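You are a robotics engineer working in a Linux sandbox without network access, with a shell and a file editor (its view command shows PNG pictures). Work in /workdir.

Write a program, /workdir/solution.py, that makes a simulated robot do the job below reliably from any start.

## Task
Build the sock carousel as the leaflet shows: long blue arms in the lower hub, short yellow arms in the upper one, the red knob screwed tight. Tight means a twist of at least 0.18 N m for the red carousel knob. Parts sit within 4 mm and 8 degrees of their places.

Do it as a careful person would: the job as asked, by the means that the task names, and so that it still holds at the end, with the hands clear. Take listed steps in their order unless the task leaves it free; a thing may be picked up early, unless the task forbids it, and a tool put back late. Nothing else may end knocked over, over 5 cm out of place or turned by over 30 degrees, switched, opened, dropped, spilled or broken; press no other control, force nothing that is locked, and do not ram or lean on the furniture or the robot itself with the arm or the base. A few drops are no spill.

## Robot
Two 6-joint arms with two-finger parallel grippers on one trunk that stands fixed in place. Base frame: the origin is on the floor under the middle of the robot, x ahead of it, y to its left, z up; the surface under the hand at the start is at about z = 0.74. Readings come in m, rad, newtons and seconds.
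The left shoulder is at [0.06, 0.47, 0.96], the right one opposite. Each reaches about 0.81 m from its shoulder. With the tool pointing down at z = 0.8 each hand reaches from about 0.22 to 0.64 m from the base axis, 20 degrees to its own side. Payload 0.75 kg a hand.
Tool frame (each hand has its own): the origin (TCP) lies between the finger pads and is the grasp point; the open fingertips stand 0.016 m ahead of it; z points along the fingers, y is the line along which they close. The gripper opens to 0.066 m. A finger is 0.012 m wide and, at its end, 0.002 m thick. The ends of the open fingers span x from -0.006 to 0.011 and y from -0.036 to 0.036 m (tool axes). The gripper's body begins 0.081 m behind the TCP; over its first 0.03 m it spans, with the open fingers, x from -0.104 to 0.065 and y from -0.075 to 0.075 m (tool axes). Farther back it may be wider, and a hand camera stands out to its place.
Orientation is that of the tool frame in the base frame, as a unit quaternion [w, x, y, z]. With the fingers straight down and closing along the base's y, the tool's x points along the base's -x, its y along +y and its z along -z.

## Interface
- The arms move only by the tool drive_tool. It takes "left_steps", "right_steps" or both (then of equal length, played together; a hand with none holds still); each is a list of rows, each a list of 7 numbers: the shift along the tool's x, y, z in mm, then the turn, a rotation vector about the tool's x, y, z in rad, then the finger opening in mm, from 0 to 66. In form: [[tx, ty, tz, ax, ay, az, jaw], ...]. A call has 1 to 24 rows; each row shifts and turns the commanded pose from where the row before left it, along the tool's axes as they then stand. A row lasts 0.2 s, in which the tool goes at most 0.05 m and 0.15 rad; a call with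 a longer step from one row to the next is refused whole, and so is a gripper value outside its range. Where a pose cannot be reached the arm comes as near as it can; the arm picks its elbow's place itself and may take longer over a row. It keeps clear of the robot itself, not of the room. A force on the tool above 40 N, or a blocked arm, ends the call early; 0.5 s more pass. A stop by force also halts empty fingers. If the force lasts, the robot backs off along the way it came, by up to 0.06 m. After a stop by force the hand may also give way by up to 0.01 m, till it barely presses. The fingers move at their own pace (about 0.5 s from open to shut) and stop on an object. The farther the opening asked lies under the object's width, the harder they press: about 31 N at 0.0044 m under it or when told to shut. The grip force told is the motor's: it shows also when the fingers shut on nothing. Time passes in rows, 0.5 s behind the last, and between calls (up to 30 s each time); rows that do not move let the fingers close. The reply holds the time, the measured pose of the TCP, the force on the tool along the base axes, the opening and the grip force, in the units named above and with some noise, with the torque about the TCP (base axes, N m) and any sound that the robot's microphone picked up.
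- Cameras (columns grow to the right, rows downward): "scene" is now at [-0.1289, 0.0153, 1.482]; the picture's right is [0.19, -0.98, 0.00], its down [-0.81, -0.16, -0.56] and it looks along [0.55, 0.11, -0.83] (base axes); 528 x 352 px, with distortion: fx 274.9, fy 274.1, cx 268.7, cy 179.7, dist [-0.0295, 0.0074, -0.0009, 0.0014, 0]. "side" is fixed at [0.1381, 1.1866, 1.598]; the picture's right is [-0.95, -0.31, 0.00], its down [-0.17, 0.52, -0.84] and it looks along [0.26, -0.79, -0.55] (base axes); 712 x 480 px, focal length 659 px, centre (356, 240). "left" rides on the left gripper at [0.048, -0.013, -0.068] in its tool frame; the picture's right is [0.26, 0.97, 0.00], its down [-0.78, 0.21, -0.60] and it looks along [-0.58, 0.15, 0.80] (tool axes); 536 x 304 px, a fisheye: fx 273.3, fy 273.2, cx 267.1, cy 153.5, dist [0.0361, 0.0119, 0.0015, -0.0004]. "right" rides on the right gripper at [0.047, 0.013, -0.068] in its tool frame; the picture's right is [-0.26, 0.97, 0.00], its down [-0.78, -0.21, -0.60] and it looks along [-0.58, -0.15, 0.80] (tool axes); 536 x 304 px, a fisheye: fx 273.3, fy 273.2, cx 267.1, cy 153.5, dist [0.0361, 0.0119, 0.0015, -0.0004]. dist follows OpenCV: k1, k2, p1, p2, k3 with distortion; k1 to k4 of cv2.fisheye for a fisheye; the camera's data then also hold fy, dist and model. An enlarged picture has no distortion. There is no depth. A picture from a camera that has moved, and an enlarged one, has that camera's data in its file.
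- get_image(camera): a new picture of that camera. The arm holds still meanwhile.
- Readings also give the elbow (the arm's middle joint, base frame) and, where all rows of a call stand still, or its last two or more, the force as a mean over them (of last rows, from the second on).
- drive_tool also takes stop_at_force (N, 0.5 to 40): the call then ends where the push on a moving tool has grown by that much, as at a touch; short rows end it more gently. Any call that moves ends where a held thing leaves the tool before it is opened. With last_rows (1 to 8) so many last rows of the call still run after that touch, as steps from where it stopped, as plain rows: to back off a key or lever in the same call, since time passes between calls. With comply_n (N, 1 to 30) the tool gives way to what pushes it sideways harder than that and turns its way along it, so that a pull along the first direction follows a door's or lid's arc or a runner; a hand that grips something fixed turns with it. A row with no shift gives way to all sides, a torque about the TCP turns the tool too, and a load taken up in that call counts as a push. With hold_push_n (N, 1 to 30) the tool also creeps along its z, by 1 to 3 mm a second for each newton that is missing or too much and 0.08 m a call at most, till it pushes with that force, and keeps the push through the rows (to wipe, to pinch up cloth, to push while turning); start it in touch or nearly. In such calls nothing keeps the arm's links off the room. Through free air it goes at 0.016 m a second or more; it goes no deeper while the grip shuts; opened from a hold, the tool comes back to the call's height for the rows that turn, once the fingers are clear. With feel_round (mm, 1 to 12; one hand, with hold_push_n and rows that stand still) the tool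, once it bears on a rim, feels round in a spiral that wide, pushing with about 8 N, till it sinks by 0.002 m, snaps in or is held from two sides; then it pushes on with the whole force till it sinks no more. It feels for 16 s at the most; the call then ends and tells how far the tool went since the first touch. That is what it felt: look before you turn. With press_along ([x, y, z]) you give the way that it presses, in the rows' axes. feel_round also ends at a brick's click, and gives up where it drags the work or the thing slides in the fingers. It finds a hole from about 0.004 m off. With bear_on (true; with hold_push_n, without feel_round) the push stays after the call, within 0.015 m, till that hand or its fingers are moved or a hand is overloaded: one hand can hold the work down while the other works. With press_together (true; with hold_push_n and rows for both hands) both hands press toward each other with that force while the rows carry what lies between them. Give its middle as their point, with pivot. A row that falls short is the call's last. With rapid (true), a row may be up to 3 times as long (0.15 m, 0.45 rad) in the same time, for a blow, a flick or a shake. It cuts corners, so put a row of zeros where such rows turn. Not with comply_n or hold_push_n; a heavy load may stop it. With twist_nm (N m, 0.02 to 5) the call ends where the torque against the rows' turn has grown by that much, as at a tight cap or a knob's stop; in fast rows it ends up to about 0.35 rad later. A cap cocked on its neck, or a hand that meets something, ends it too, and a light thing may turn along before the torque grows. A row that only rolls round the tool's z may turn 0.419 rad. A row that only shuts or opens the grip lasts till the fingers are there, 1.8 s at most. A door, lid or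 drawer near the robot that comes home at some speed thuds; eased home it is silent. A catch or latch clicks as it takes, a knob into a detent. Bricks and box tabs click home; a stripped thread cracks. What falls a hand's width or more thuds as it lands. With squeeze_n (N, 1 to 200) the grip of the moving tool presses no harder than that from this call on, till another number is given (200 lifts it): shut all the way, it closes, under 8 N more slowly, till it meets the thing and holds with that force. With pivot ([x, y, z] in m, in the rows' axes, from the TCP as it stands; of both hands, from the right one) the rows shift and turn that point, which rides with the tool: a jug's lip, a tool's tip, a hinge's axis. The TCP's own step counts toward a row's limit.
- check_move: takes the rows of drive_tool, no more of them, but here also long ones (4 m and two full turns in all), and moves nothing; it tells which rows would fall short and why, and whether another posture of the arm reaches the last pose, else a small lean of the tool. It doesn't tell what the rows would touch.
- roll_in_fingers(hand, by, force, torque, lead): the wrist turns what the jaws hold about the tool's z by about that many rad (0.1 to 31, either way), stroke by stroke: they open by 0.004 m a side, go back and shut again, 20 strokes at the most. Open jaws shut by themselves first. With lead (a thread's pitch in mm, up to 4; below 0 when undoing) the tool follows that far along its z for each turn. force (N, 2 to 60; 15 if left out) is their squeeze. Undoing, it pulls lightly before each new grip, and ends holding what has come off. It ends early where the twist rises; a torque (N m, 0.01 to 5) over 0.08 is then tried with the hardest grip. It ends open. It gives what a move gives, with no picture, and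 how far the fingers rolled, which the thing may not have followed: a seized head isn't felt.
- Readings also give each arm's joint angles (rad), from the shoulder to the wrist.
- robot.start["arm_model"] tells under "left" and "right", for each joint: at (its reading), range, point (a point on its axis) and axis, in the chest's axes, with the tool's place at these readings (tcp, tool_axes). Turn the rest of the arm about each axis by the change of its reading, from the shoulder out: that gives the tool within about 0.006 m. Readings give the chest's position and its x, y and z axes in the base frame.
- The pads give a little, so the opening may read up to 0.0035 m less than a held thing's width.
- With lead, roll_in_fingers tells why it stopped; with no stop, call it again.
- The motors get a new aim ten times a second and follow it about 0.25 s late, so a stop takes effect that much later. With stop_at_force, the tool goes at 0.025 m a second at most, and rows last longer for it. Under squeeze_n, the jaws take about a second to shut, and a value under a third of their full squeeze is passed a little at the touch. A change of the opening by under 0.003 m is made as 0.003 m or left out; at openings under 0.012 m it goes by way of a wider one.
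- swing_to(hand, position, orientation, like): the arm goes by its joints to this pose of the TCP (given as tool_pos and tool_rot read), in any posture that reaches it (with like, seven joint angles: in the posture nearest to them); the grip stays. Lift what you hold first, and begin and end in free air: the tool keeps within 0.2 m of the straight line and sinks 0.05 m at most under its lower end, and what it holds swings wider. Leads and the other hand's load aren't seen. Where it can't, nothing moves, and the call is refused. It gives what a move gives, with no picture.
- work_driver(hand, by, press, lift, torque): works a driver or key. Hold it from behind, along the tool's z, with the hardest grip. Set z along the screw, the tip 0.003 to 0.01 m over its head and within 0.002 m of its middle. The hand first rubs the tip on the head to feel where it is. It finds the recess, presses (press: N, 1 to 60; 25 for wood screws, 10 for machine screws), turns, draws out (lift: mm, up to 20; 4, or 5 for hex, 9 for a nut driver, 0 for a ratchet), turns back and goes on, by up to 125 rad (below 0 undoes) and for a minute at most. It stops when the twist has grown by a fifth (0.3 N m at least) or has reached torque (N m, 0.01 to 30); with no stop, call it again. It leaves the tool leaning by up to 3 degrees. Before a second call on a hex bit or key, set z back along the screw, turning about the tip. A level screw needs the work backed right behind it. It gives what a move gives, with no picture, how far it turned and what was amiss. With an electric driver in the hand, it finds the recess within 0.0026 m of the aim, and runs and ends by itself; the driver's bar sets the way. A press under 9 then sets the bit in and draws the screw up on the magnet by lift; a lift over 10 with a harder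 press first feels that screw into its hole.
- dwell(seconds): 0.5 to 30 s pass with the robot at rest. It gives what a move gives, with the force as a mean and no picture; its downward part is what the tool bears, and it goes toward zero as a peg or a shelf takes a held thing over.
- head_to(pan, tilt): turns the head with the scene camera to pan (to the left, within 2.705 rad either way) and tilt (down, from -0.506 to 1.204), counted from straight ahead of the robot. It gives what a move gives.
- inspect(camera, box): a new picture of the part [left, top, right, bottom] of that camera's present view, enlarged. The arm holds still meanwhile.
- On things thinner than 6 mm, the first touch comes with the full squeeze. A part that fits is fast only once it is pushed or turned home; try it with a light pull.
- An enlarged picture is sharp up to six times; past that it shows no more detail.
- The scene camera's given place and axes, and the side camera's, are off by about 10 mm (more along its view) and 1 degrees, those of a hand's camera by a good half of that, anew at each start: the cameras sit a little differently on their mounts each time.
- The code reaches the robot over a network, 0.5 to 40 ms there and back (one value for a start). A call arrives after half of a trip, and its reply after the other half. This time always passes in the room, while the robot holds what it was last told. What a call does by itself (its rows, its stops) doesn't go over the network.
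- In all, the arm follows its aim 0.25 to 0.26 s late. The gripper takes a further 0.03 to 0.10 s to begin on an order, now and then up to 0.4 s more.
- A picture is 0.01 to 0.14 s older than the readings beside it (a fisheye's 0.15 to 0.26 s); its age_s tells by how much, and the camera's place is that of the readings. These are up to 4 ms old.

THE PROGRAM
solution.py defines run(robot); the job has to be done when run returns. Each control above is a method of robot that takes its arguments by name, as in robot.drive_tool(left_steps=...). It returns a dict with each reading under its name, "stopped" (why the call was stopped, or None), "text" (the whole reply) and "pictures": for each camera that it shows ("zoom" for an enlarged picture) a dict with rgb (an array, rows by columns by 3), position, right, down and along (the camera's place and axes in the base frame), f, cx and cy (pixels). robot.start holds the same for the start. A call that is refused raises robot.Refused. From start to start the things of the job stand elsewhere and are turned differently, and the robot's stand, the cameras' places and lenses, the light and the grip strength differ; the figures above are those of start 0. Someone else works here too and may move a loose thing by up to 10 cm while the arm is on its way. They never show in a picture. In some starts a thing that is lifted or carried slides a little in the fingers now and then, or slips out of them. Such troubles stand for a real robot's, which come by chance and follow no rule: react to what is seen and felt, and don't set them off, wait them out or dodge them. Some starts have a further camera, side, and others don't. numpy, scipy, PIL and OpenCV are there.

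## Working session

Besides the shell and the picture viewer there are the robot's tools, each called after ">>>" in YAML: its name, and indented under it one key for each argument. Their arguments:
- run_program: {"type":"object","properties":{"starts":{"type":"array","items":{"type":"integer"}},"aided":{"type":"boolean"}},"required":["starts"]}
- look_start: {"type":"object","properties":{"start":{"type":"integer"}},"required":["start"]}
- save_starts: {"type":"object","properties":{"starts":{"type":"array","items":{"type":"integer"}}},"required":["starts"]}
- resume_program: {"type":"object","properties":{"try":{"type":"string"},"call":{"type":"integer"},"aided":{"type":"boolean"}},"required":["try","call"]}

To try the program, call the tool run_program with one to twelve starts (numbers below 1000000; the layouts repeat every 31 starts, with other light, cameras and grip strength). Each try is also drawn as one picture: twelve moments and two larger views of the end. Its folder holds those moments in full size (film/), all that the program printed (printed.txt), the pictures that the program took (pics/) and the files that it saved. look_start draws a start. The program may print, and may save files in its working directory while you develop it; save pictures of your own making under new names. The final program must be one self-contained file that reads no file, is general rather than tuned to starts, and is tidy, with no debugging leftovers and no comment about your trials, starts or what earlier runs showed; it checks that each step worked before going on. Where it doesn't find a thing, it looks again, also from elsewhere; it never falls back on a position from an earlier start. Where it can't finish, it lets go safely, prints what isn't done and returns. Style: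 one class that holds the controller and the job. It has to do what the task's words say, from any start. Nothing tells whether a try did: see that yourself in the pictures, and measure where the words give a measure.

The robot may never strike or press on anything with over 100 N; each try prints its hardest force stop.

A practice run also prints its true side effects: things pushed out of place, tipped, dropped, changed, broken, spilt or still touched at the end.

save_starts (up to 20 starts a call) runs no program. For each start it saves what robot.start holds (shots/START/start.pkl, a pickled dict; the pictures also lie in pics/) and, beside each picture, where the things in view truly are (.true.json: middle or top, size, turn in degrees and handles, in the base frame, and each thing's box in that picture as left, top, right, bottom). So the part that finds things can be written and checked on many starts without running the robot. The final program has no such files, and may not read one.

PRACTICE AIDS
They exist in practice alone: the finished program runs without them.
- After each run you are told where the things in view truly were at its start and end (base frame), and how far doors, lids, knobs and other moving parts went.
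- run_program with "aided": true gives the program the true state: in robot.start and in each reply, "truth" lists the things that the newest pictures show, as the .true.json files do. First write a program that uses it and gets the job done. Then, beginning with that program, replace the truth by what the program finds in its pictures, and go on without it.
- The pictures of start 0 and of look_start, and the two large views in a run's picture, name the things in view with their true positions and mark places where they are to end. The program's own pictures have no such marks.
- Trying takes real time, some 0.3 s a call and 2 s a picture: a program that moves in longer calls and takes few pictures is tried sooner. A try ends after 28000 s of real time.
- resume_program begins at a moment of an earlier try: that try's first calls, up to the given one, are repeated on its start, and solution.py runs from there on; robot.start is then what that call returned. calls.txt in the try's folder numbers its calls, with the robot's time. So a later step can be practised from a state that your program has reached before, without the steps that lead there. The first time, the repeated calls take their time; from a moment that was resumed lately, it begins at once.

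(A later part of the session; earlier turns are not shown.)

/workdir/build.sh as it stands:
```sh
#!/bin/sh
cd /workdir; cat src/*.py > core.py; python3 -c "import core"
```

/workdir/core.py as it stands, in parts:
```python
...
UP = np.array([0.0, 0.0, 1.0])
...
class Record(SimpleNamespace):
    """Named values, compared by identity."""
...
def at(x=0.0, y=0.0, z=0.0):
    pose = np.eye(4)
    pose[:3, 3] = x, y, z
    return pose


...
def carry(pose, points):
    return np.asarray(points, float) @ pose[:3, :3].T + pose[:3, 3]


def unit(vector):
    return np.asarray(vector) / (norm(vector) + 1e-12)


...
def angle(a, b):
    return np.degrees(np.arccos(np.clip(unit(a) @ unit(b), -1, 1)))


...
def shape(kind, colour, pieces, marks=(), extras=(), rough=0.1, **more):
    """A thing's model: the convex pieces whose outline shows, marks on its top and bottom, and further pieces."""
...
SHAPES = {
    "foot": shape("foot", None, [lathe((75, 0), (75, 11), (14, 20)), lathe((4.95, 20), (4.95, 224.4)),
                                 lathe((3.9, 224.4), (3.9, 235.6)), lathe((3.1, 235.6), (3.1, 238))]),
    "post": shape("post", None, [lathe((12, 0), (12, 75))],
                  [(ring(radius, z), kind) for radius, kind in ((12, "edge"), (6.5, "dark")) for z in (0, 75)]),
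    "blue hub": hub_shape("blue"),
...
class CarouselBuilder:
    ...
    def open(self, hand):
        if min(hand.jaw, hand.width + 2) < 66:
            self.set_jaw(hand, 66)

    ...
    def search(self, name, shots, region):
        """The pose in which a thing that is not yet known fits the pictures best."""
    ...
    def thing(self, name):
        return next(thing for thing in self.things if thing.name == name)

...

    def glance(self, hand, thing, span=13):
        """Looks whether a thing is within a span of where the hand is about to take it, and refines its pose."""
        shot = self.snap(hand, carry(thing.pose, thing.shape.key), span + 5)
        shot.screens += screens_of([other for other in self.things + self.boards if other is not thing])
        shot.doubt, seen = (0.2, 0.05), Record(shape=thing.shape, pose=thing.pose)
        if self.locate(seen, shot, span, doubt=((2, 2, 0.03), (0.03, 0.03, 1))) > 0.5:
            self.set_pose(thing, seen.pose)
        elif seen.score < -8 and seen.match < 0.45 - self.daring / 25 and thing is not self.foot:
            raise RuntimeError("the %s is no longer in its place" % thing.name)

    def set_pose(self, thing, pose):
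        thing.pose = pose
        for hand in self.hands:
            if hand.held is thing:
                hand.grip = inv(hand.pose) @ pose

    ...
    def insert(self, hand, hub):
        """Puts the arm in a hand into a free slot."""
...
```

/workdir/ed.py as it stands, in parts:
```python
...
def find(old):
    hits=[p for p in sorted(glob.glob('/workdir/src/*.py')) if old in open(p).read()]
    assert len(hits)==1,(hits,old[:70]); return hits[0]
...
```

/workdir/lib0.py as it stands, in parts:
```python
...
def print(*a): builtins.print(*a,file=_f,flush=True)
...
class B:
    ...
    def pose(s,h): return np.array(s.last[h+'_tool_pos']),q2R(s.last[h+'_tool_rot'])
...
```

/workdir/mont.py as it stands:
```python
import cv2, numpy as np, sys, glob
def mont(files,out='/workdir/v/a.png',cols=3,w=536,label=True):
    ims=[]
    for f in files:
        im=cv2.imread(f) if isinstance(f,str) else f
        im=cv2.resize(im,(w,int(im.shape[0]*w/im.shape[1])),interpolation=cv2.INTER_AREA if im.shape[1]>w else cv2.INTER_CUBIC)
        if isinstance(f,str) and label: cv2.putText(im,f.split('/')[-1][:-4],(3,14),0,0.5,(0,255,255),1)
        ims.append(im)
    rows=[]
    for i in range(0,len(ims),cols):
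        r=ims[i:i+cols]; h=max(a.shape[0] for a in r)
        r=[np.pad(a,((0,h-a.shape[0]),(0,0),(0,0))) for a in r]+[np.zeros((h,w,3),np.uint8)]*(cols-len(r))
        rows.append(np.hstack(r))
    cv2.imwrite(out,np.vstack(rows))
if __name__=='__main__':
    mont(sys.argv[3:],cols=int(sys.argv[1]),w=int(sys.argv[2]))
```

```bash
cd /workdir && python3 mont.py 2 700 runs/032_start99/033_post.jpg runs/032_start99/039_post.jpg; python3 - <<'EOF'
import re,glob,numpy as np
rows=[]
for f in sorted(glob.glob('/workdir/runs/02[789]*/log.txt')+glob.glob('/workdir/runs/03*/log.txt')):
    L=open(f).read().split('\n')
    for i,l in enumerate(L):
        m=re.match(r' locate (\d+) (\w+) ([\d.-]+) (-?\d+) \[(.*?)\] \[(.*?)\]',l)
        if m and i and (L[i-1].startswith('plan') or L[i+1].startswith('  glide')) and m[2] not in('board',):
            d=np.array(m[6].split(),float); nxt=[x for x in L[i+1:i+25] if x.startswith('  jaw') or 'PRINT' in x][:2]
            miss=any('missed' in x for x in L[i+1:i+25])
            rows.append((f.split('/')[-2],m[1],m[2],float(m[3]),int(m[4]),round(float(np.linalg.norm(d[:3])),1),miss))
print(len(rows))
for r in sorted(rows,key=lambda r:r[3]):
    if r[3]<0.62 or r[5]>5 or r[6]: print(r)
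EOF
```

```text
735
('030_start86', '254', 'knob', 0.07, -105, 14.1, False)
('028_start63', '69', 'arm', 0.14, -319, 4.3, False)
('028_start63', '75', 'arm', 0.23, -246, 3.9, False)
('030_start80', '201', 'cover', 0.4, -23, 6.7, False)
('030_start84', '32', 'foot', 0.42, -60, 2.4, False)
('027_start24', '35', 'foot', 0.43, -48, 11.4, False)
('028_start73', '29', 'foot', 0.46, -35, 3.4, False)
('030_start80', '193', 'cover', 0.46, -9, 6.7, False)
('027_start66', '147', 'arm', 0.48, -3, 2.2, True)
('027_start75', '30', 'knob', 0.49, -2, 2.9, False)
('027_start75', '254', 'knob', 0.49, -2, 1.0, False)
('028_start68', '165', 'arm', 0.49, -1, 1.1, False)
('028_start70', '29', 'foot', 0.49, -9, 2.9, False)
('028_start71', '175', 'arm', 0.49, -1, 1.9, False)
('029_start85', '152', 'arm', 0.49, -2, 7.4, False)
('030_start80', '209', 'cover', 0.49, -1, 7.8, False)
('030_start84', '72', 'arm', 0.49, -3, 9.9, False)
('027_start22', '244', 'knob', 0.51, 3, 6.5, False)
('028_start76', '226', 'arm', 0.51, 1, 9.8, False)
('029_start81', '141', 'arm', 0.51, 3, 1.2, False)
('027_start66', '157', 'arm', 0.52, 3, 0.5, False)
('028_start73', '51', 'arm', 0.52, 5, 2.3, False)
('032_start99', '33', 'post', 0.52, 3, 13.3, True)
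('028_start71', '255', 'knob', 0.53, 5, 4.3, False)
('027_start49', '50', 'arm', 0.54, 25, 0.5, False)
('027_start66', '67', 'arm', 0.54, 18, 0.5, False)
('027_start66', '76', 'arm', 0.54, 16, 0.3, False)
('027_start67', '201', 'arm', 0.54, 8, 1.6, False)
('029_start78', '104', 'arm', 0.54, 13, 0.2, False)
('029_start81', '167', 'arm', 0.54, 11, 1.1, False)
('029_start87', '202', 'arm', 0.54, 11, 1.7, True)
('030_start84', '154', 'arm', 0.54, 12, 0.7, False)
('030_start92', '104', 'arm', 0.54, 14, 0.5, False)
('027_start49', '62', 'arm', 0.55, 28, 0.8, False)
('027_start49', '71', 'arm', 0.55, 29, 0.9, False)
('027_start65', '72', 'arm', 0.55, 34, 0.3, False)
('027_start66', '108', 'arm', 0.55, 31, 0.5, False)
('027_start69', '65', 'arm', 0.55, 30, 0.4, False)
('028_start62', '67', 'arm', 0.55, 29, 0.7, False)
('029_start85', '45', 'arm', 0.55, 13, 1.1, False)
('029_start88', '29', 'post', 0.55, 6, 4.9, False)
('027_start67', '175', 'arm', 0.56, 14, 0.1, False)
('028_start68', '178', 'arm', 0.56, 17, 9.2, False)
('028_start74', '68', 'arm', 0.56, 45, 0.7, False)
('029_start78', '49', 'arm', 0.56, 16, 0.8, False)
('029_start78', '58', 'arm', 0.56, 15, 0.3, False)
('029_start78', '132', 'arm', 0.56, 22, 0.4, False)
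('029_start79', '100', 'arm', 0.56, 11, 0.9, False)
('029_start85', '74', 'arm', 0.56, 19, 0.6, False)
('029_start88', '116', 'arm', 0.56, 13, 0.6, False)
('029_start88', '161', 'arm', 0.56, 13, 0.9, False)
('030_start80', '46', 'arm', 0.56, 17, 0.6, False)
('030_start80', '64', 'arm', 0.56, 16, 0.9, False)
('030_start80', '73', 'arm', 0.56, 17, 1.0, False)
('030_start90', '58', 'arm', 0.56, 16, 0.5, False)
('030_start90', '85', 'arm', 0.56, 17, 0.8, False)
('030_start90', '124', 'arm', 0.56, 18, 0.8, False)
('030_start91', '135', 'arm', 0.56, 20, 0.2, False)
('030_start92', '52', 'arm', 0.56, 16, 0.7, False)
('030_start92', '85', 'arm', 0.56, 17, 0.6, False)
('027_start65', '81', 'arm', 0.57, 37, 0.3, False)
('028_start62', '76', 'arm', 0.57, 84, 0.3, False)
('028_start63', '141', 'arm', 0.57, 17, 2.3, False)
('028_start68', '49', 'arm', 0.57, 30, 0.7, False)
('028_start68', '59', 'arm', 0.57, 32, 0.8, False)
('028_start71', '162', 'arm', 0.57, 10, 2.6, False)
('028_start73', '92', 'arm', 0.57, 22, 1.1, False)
('028_start76', '176', 'arm', 0.57, 26, 0.6, False)
('029_start81', '118', 'arm', 0.57, 18, 0.3, False)
('030_start113', '54', 'arm', 0.57, 18, 0.2, False)
('030_start113', '64', 'arm', 0.57, 17, 0.7, False)
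('030_start118', '29', 'post', 0.57, 24, 0.1, False)
('030_start80', '55', 'arm', 0.57, 18, 0.5, False)
('030_start86', '100', 'arm', 0.57, 16, 1.0, False)
('030_start92', '70', 'arm', 0.57, 17, 0.2, False)
('027_start49', '80', 'arm', 0.58, 39, 0.7, False)
('027_start75', '300', 'knob', 0.58, 22, 3.3, False)
('028_start63', '103', 'arm', 0.58, 46, 3.4, False)
('028_start71', '88', 'arm', 0.58, 46, 1.4, False)
('028_start76', '114', 'arm', 0.58, 30, 5.1, False)
('029_start85', '29', 'post', 0.58, 30, 2.1, False)
('030_start90', '49', 'arm', 0.58, 18, 0.5, False)
('027_start22', '64', 'arm', 0.59, 30, 2.6, False)
('027_start75', '310', 'knob', 0.59, 27, 5.4, False)
('028_start68', '68', 'arm', 0.59, 41, 1.0, False)
('028_start68', '152', 'arm', 0.59, 14, 0.9, False)
('028_start76', '276', 'knob', 0.59, 20, 14.5, False)
('030_start118', '45', 'arm', 0.59, 21, 0.4, False)
('030_start90', '67', 'arm', 0.59, 18, 0.7, False)
('027_start22', '235', 'knob', 0.6, 29, 8.5, False)
('028_start62', '141', 'arm', 0.6, 40, 0.7, False)
('029_start77', '53', 'arm', 0.6, 26, 0.8, False)
('029_start83', '32', 'foot', 0.6, 81, 1.6, False)
('029_start87', '56', 'arm', 0.6, 20, 1.2, False)
('030_start118', '168', 'arm', 0.6, 14, 1.2, False)
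('030_start84', '88', 'arm', 0.6, 23, 1.3, False)
('030_start84', '145', 'arm', 0.6, 30, 0.7, False)
('030_start91', '148', 'arm', 0.6, 21, 1.0, False)
('027_start24', '168', 'arm', 0.61, 60, 1.0, False)
('027_start24', '192', 'arm', 0.61, 62, 0.9, False)
('027_start66', '177', 'arm', 0.61, 34, 0.9, False)
('027_start75', '143', 'arm', 0.61, 23, 9.0, False)
('028_start70', '58', 'arm', 0.61, 41, 0.8, False)
('028_start70', '168', 'arm', 0.61, 17, 0.9, False)
('029_start78', '80', 'arm', 0.61, 24, 0.7, False)
('029_start88', '25', 'foot', 0.61, 90, 4.0, False)
('030_start89', '121', 'arm', 0.61, 32, 0.8, False)
('030_start90', '76', 'arm', 0.61, 25, 0.8, False)
('027_start24', '151', 'arm', 0.62, 103, 7.4, False)
('028_start62', '29', 'foot', 0.62, 85, 11.2, False)
('028_start63', '130', 'arm', 0.63, 27, 13.6, False)
('029_start77', '33', 'foot', 0.64, 116, 7.9, False)
('028_start76', '267', 'knob', 0.66, 37, 9.5, False)
('029_start87', '146', 'arm', 0.67, 44, 1.1, True)
('027_start49', '123', 'arm', 0.69, 55, 0.2, True)
('030_start91', '240', 'knob', 0.69, 46, 10.1, False)
('028_start76', '59', 'foot', 0.7, 169, 7.6, False)
('029_start82', '25', 'foot', 0.7, 148, 0.9, True)
('027_start69', '36', 'post', 0.71, 67, 14.5, False)
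('030_start90', '33', 'post', 0.71, 37, 6.5, False)
('029_start85', '212', 'knob', 0.72, 57, 6.0, False)
('030_start80', '243', 'knob', 0.72, 53, 7.7, False)
('030_start92', '33', 'post', 0.72, 30, 9.7, False)
('028_start70', '198', 'arm', 0.75, 70, 0.8, True)
('032_start99', '29', 'foot', 0.75, 196, 1.1, True)
('029_start79', '42', 'post', 0.76, 41, 7.1, False)
('028_start70', '206', 'arm', 0.77, 70, 1.0, True)
('028_start70', '128', 'arm', 0.78, 50, 6.1, False)
('029_start82', '29', 'post', 0.79, 80, 12.4, True)
('028_start64', '261', 'knob', 0.8, 68, 7.2, False)
('027_start22', '32', 'foot', 0.81, 239, 5.6, False)
('030_start86', '263', 'knob', 0.82, 78, 9.6, False)
('027_start24', '229', 'arm', 0.83, 99, 1.6, True)
('030_start118', '257', 'knob', 0.83, 82, 5.1, False)
('027_start24', '131', 'arm', 0.84, 105, 11.4, False)
('028_start70', '140', 'arm', 0.84, 53, 1.8, True)
('029_start77', '256', 'knob', 0.86, 85, 8.9, False)
('028_start63', '221', 'knob', 0.87, 87, 11.3, False)
('028_start71', '243', 'knob', 0.87, 86, 1.1, True)
('028_start71', '26', 'knob', 0.88, 88, 1.3, True)
('028_start71', '227', 'knob', 0.88, 92, 1.4, True)
('028_start71', '235', 'knob', 0.9, 95, 0.6, True)
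('028_start76', '82', 'arm', 0.9, 106, 20.0, False)
('027_start49', '125', 'arm', 0.91, 55, 1.4, True)
('029_start83', '233', 'knob', 0.91, 96, 10.1, False)
('030_start80', '104', 'spool', 0.91, 166, 5.5, False)
('028_start62', '207', 'knob', 0.92, 102, 8.3, False)
('028_start70', '187', 'arm', 0.92, 97, 0.9, True)
('027_start24', '95', 'arm', 0.93, 135, 1.0, True)
('029_start87', '91', 'arm', 0.93, 129, 5.2, False)
('030_start86', '244', 'knob', 0.93, 106, 12.6, False)
('029_start85', '121', 'arm', 0.94, 91, 0.5, True)
('030_start80', '121', 'hub', 0.94, 169, 5.2, False)
('027_start66', '145', 'arm', 0.95, 142, 0.3, True)
('030_start84', '258', 'knob', 0.95, 114, 19.8, False)
('028_start70', '138', 'arm', 0.96, 158, 0.9, True)
('028_start71', '30', 'knob', 0.96, 109, 0.5, True)
('029_start83', '224', 'knob', 0.96, 107, 6.6, False)
('030_start86', '45', 'hub', 0.96, 235, 6.7, False)
('028_start73', '105', 'arm', 0.97, 216, 21.4, False)
('029_start78', '237', 'knob', 0.97, 115, 10.6, False)
('028_start68', '241', 'knob', 0.98, 120, 6.0, False)
('030_start84', '248', 'knob', 0.98, 119, 11.5, False)
('030_start90', '207', 'knob', 0.98, 111, 7.3, False)
('027_start75', '171', 'arm', 0.99, 124, 0.1, True)
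('029_start87', '162', 'arm', 0.99, 111, 0.8, True)
('030_start89', '144', 'arm', 1.0, 133, 0.7, True)
```

View /workdir/v/a.png

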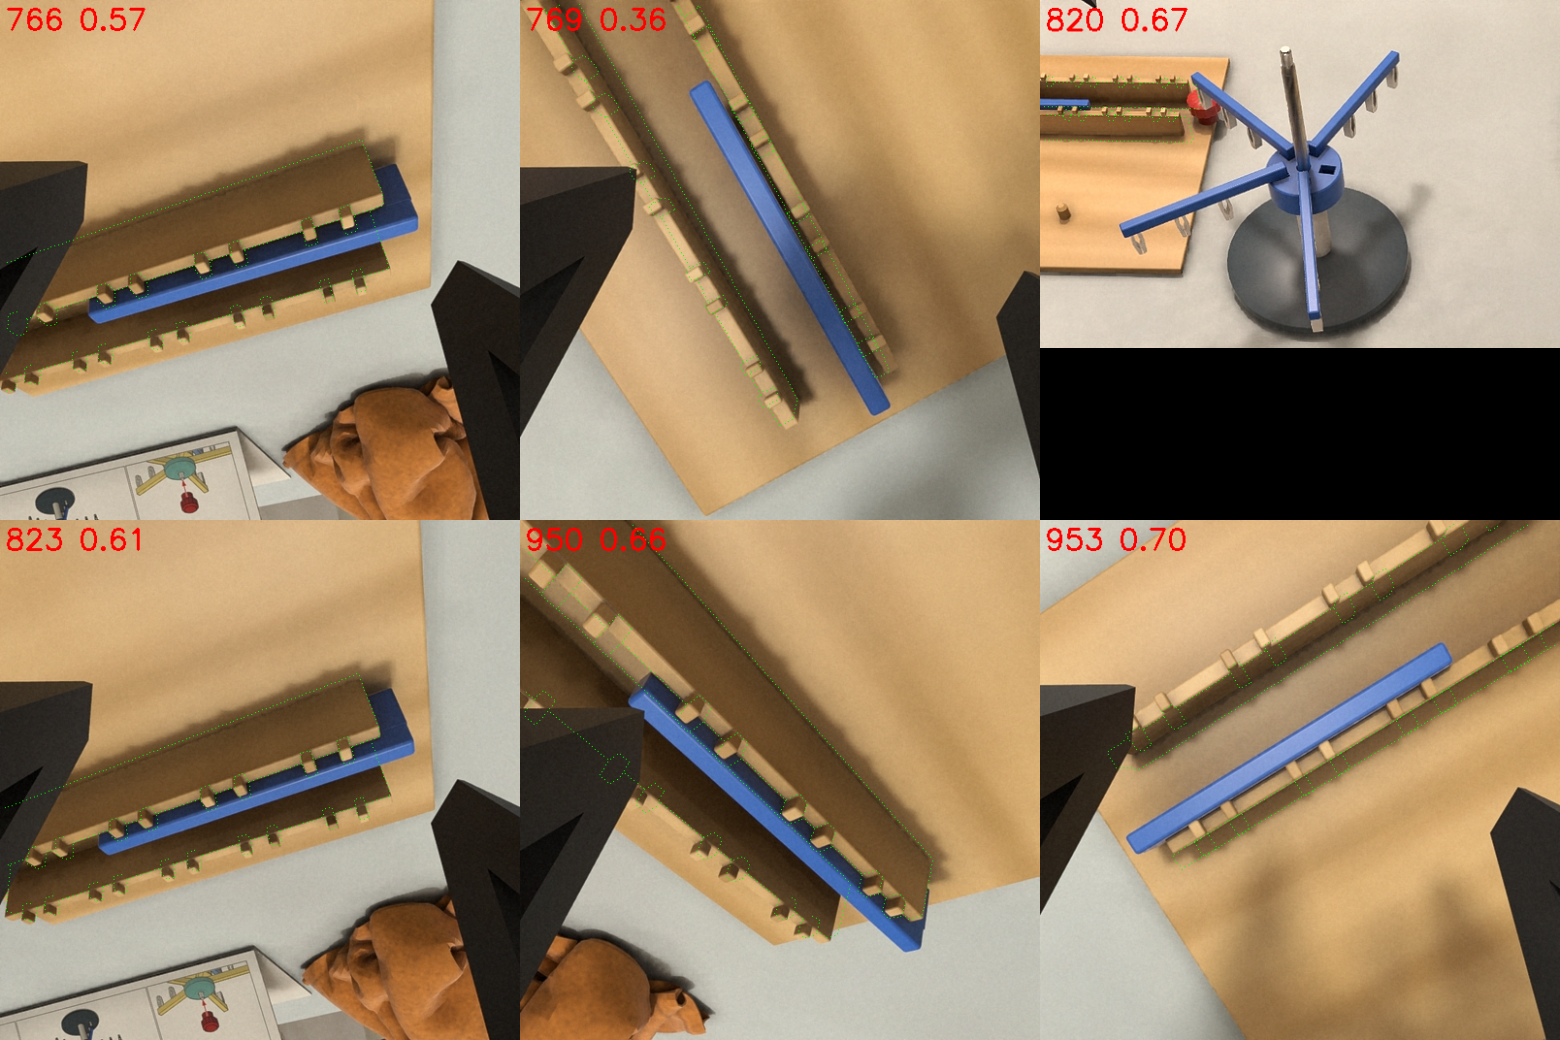

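```bash
cd /workdir && python3 - <<'EOF'
import re,glob,numpy as np
for f in sorted(glob.glob('/workdir/runs/02[789]*/log.txt')+glob.glob('/workdir/runs/03*/log.txt')):
    L=open(f).read().split('\n')
    for i,l in enumerate(L):
        m=re.match(r' locate (\d+) (post|spool) ([\d.-]+) (-?\d+) \[(.*?)\] \[(.*?)\]',l)
        if m:
            d=np.array(m[6].split(),float)
            plan=next((x for x in L[i-3:i][::-1] if x.startswith('plan')),'')
            st=re.search(r"\((-?\d+, -?\d+, \d+)\)",plan)
            g=next((x for x in L[i+1:i+20] if x.startswith(' grip') or 'PRINT' in x),'')
            j=next((x for x in L[i+1:i+20] if x.startswith('  jaw')),'')
            if np.linalg.norm(d[:2])>2.5: print(f.split('/')[-2],m[2],m[3],m[4],d[:2].round(1),st and st[1],j[20:32],g[:60])
EOF
sed -n '/    def locate/,/    def examine/p' core.py | head -60
```

```text
027_start65 post 0.77 125 [-2.9 -1.4] 60, 62, 6 22.7 31.9 [0  grip 30 [ 2.2 -0.2 -1.1 -0.2  0.4 -0.1]
027_start69 post 0.71 67 [ -7.4 -12.5] 60, 80, 6 22.0 33.1 [   grip 37 [-0.5  0.1 -0.1 -0.6  0.6 -0. ]
029_start79 post 0.76 41 [7.  1.1] 60, 80, 6 19.8 20.1 [0  grip 43 [-6.1  1.2 -0.5 -0.3 -0.9  0.5]
029_start82 post 0.79 80 [0.3 9.9] 60, 80, 11  PRINT Setback: the post was missed. ['add_round', 'onto_rod'
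029_start88 post 0.55 6 [-0.6  4.9] 60, 80, 6 22.9 33.0 [-  grip 30 [ 1.  -4.3  0.3 -1.2  1.3  0.4]
030_start80 spool 0.91 166 [ 4.2 -3.5] 34, 50, 6  20.8 33.4 [  grip 105 [-0.5 -0.9  0.1 -0.2  1.1  0.1]
030_start90 post 0.71 37 [0.9 6.4] 60, 80, 6 22.6 33.5 [   grip 34 [-0.4 -5.8  0.9  0.5  0.2  0.2]
030_start92 post 0.72 30 [-7.9  5.7] 60, 80, 6 22.3 33.3 [   grip 34 [-3.2  1.7 -0.8  0.9 -1.8  0.1]
032_start99 post 0.52 3 [12.6  4.4] 60, 80, 6 18.9 28.4 [- PRINT Setback: the post was missed. ['add_round', 'onto_rod'
    def locate(self, thing, shot, span, turns=(0,), doubt=(8, 6)):
        """Searches a thing within a span of where it is expected, and fits it to a picture."""
        thing.pose = best_move(thing, [shot], grid(span, 2.5), turns)
        fit([thing], [spread(*doubt, placed(thing.pose, 0))], [Record(**vars(shot))], (20, 14, 10, 6, 4, 3, 2))
        return thing.match

    # ------------------------------------------------------------------------ calibrating

    def camera(self, hand, read):
        return forward(hand, read + hand.offset) @ hand.mount

    def record(self, thing, shot):
        """Keeps where one picture shows a thing, as seen from the camera."""
        seen = Record(shape=thing.shape, pose=thing.pose)
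        still = Record(**{**vars(shot), "doubt": (0.01, 0.001)})
        covariance = fit([seen], [spread(10, 10)], [still], (3, 2))
        if seen.match > 0.6:
            covariance += spread(0.2, 0.1, inv(shot.pose) @ seen.pose)
            self.sightings.append(Record(hand=shot.hand, read=shot.read, relative=inv(still.pose) @ seen.pose,
                                         weight=inv(np.linalg.cholesky(covariance)), place=thing.place))

    def calibrate(self):
        """Finds the joint offsets and camera mounts with which all sightings of each thing agree."""
        places = list({id(sighting.place): sighting.place for sighting in self.sightings}.values())
        first = {id(body): 12 * k for k, body in enumerate(self.hands)}
        first.update({id(place): 24 + 6 * k for k, place in enumerate(places)})
        doubts = [np.diag([0.6, 0.6, 0.6, 2, 2, 2]) ** 2, spread(7, 0.6)] * 2 + [spread(100, 30)] * len(places)
        stiffness = 1 / np.diag(block_diag(*doubts))
        for tolerance in 1e5, 1e3, 100, 30, 30:
            normal, pull = np.diag(stiffness), np.zeros(len(stiffness))
            pull[:24] = stiffness[:24] * np.concatenate([np.r_[-hand.offset, gap(hand.mount, hand.nominal)]
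                                                         for hand in self.hands])
            for place in places:
                if place.flat:
                    index = first[id(place)] + np.array([2, 3, 4])
                    weights = np.array([2, 0.002, 0.002]) ** -2.0
                    normal[index, index] += weights
                    pull[index] += weights * (TABLE - place.pose[2, 3], -place.pose[2, 1], place.pose[2, 0])
            for sighting in self.sightings:
                hand, relative = sighting.hand, sighting.relative
                miss = sighting.weight @ gap(self.camera(hand, sighting.read) @ relative, sighting.place.pose)
                motion = adjoint(hand.mount @ relative) @ jacobian(hand, sighting.read + hand.offset)
                slopes = sighting.weight @ np.c_[motion, adjoint(relative), -np.eye(6)]
                index = np.r_[first[id(hand)] + np.arange(12), first[id(sighting.place)] + np.arange(6)]
                sighting.miss, trust = norm(miss), 1 / (1 + miss @ miss / tolerance)
                normal[np.ix_(index, index)] += trust * slopes.T @ slopes
                pull[index] += trust * slopes.T @ miss
            steps = np.linalg.solve(normal, pull).reshape(-1, 6)
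            for hand, offset, mount in zip(self.hands, steps[0:4:2], steps[1:4:2]):
                hand.offset, hand.mount = hand.offset + offset, nudge(hand.mount, mount)
                self.update(hand)
            for place, step in zip(places, steps[4:]):
                place.pose = nudge(place.pose, step)

    def calibrate_on(self, hand, hub):
        """Looks at a hub from all round, and calibrates the hand after each look."""
        home = heading(hand.shoulder - hub.pose[:3, 3])
        hub.place, turns, misses = Record(pose=hub.pose, flat=False), range(0, 72, 9), 0
        for turn, rise, roll in (0, 70, 0), (0, 80, -110), (50, 45, 0), (0, 35, 0), (-50, 45, 0), (0, 80, 110):
            points = carry(hub.pose, hub.shape.key)
```

```bash
cd /workdir && grep -l "def glance" src/*.py && python3 - <<'EOF'
import glob
f=[f for f in glob.glob('/workdir/src/*.py') if 'def glance' in open(f).read()][0]
s=open(f).read()
old='''doubt=((2, 2, 0.03), (0.03, 0.03, 1))) > 0.5:
            self.set_pose(thing, seen.pose)
'''
new='''doubt=((2, 2, 0.03), (0.03, 0.03, 1))) > 0.5:
            view = carry(seen.pose, thing.shape.middle) - shot.pose[:3, 3]
            if thing.name == "post" and angle(view, -UP) > 50:  # a level view tells little of how far away it is
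                view = unit(view * (1, 1, 0))
                seen.pose = at(*view * ((thing.pose - seen.pose)[:3, 3] @ view)) @ seen.pose
            self.set_pose(thing, seen.pose)
'''
assert s.count(old)==1
open(f,'w').write(s.replace(old,new))
EOF
./build.sh && awk 'length>120' core.py | wc -l && sed -n '/^def angle/,/^def /p;/^def unit/,/^def /p;/^def at(/,/^def /p' core.py && python3 - <<'EOF'
import sys; sys.path.insert(0,'/workdir')
from core import *
class T(CarouselBuilder):
    def __init__(s): s.things=[]; s.boards=[]; s.hands=[]; s.daring=0
    def snap(s,*a): return Record(pose=at(360,300,819),screens=[])
    def locate(s,seen,*a,**k): seen.pose=at(12.6,4.4,0)@seen.pose; return 0.52
t=Record(name='post',shape=SHAPES['post'],pose=at(441,323,749))
T().glance(None,t); print(t.pose[:3,3])
EOF
cp core.py solution.py && cp -r src old/src_033
```

```text
src/70_handling.py
0
def at(x=0.0, y=0.0, z=0.0):
    pose = np.eye(4)
    pose[:3, 3] = x, y, z
    return pose


def about(axis, degrees):
def unit(vector):
    return np.asarray(vector) / (norm(vector) + 1e-12)


def rotvec(pose):
def angle(a, b):
    return np.degrees(np.arccos(np.clip(unit(a) @ unit(b), -1, 1)))


def swing_onto(a, b):
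[440.80814826 323.65537674 749.        ]
```

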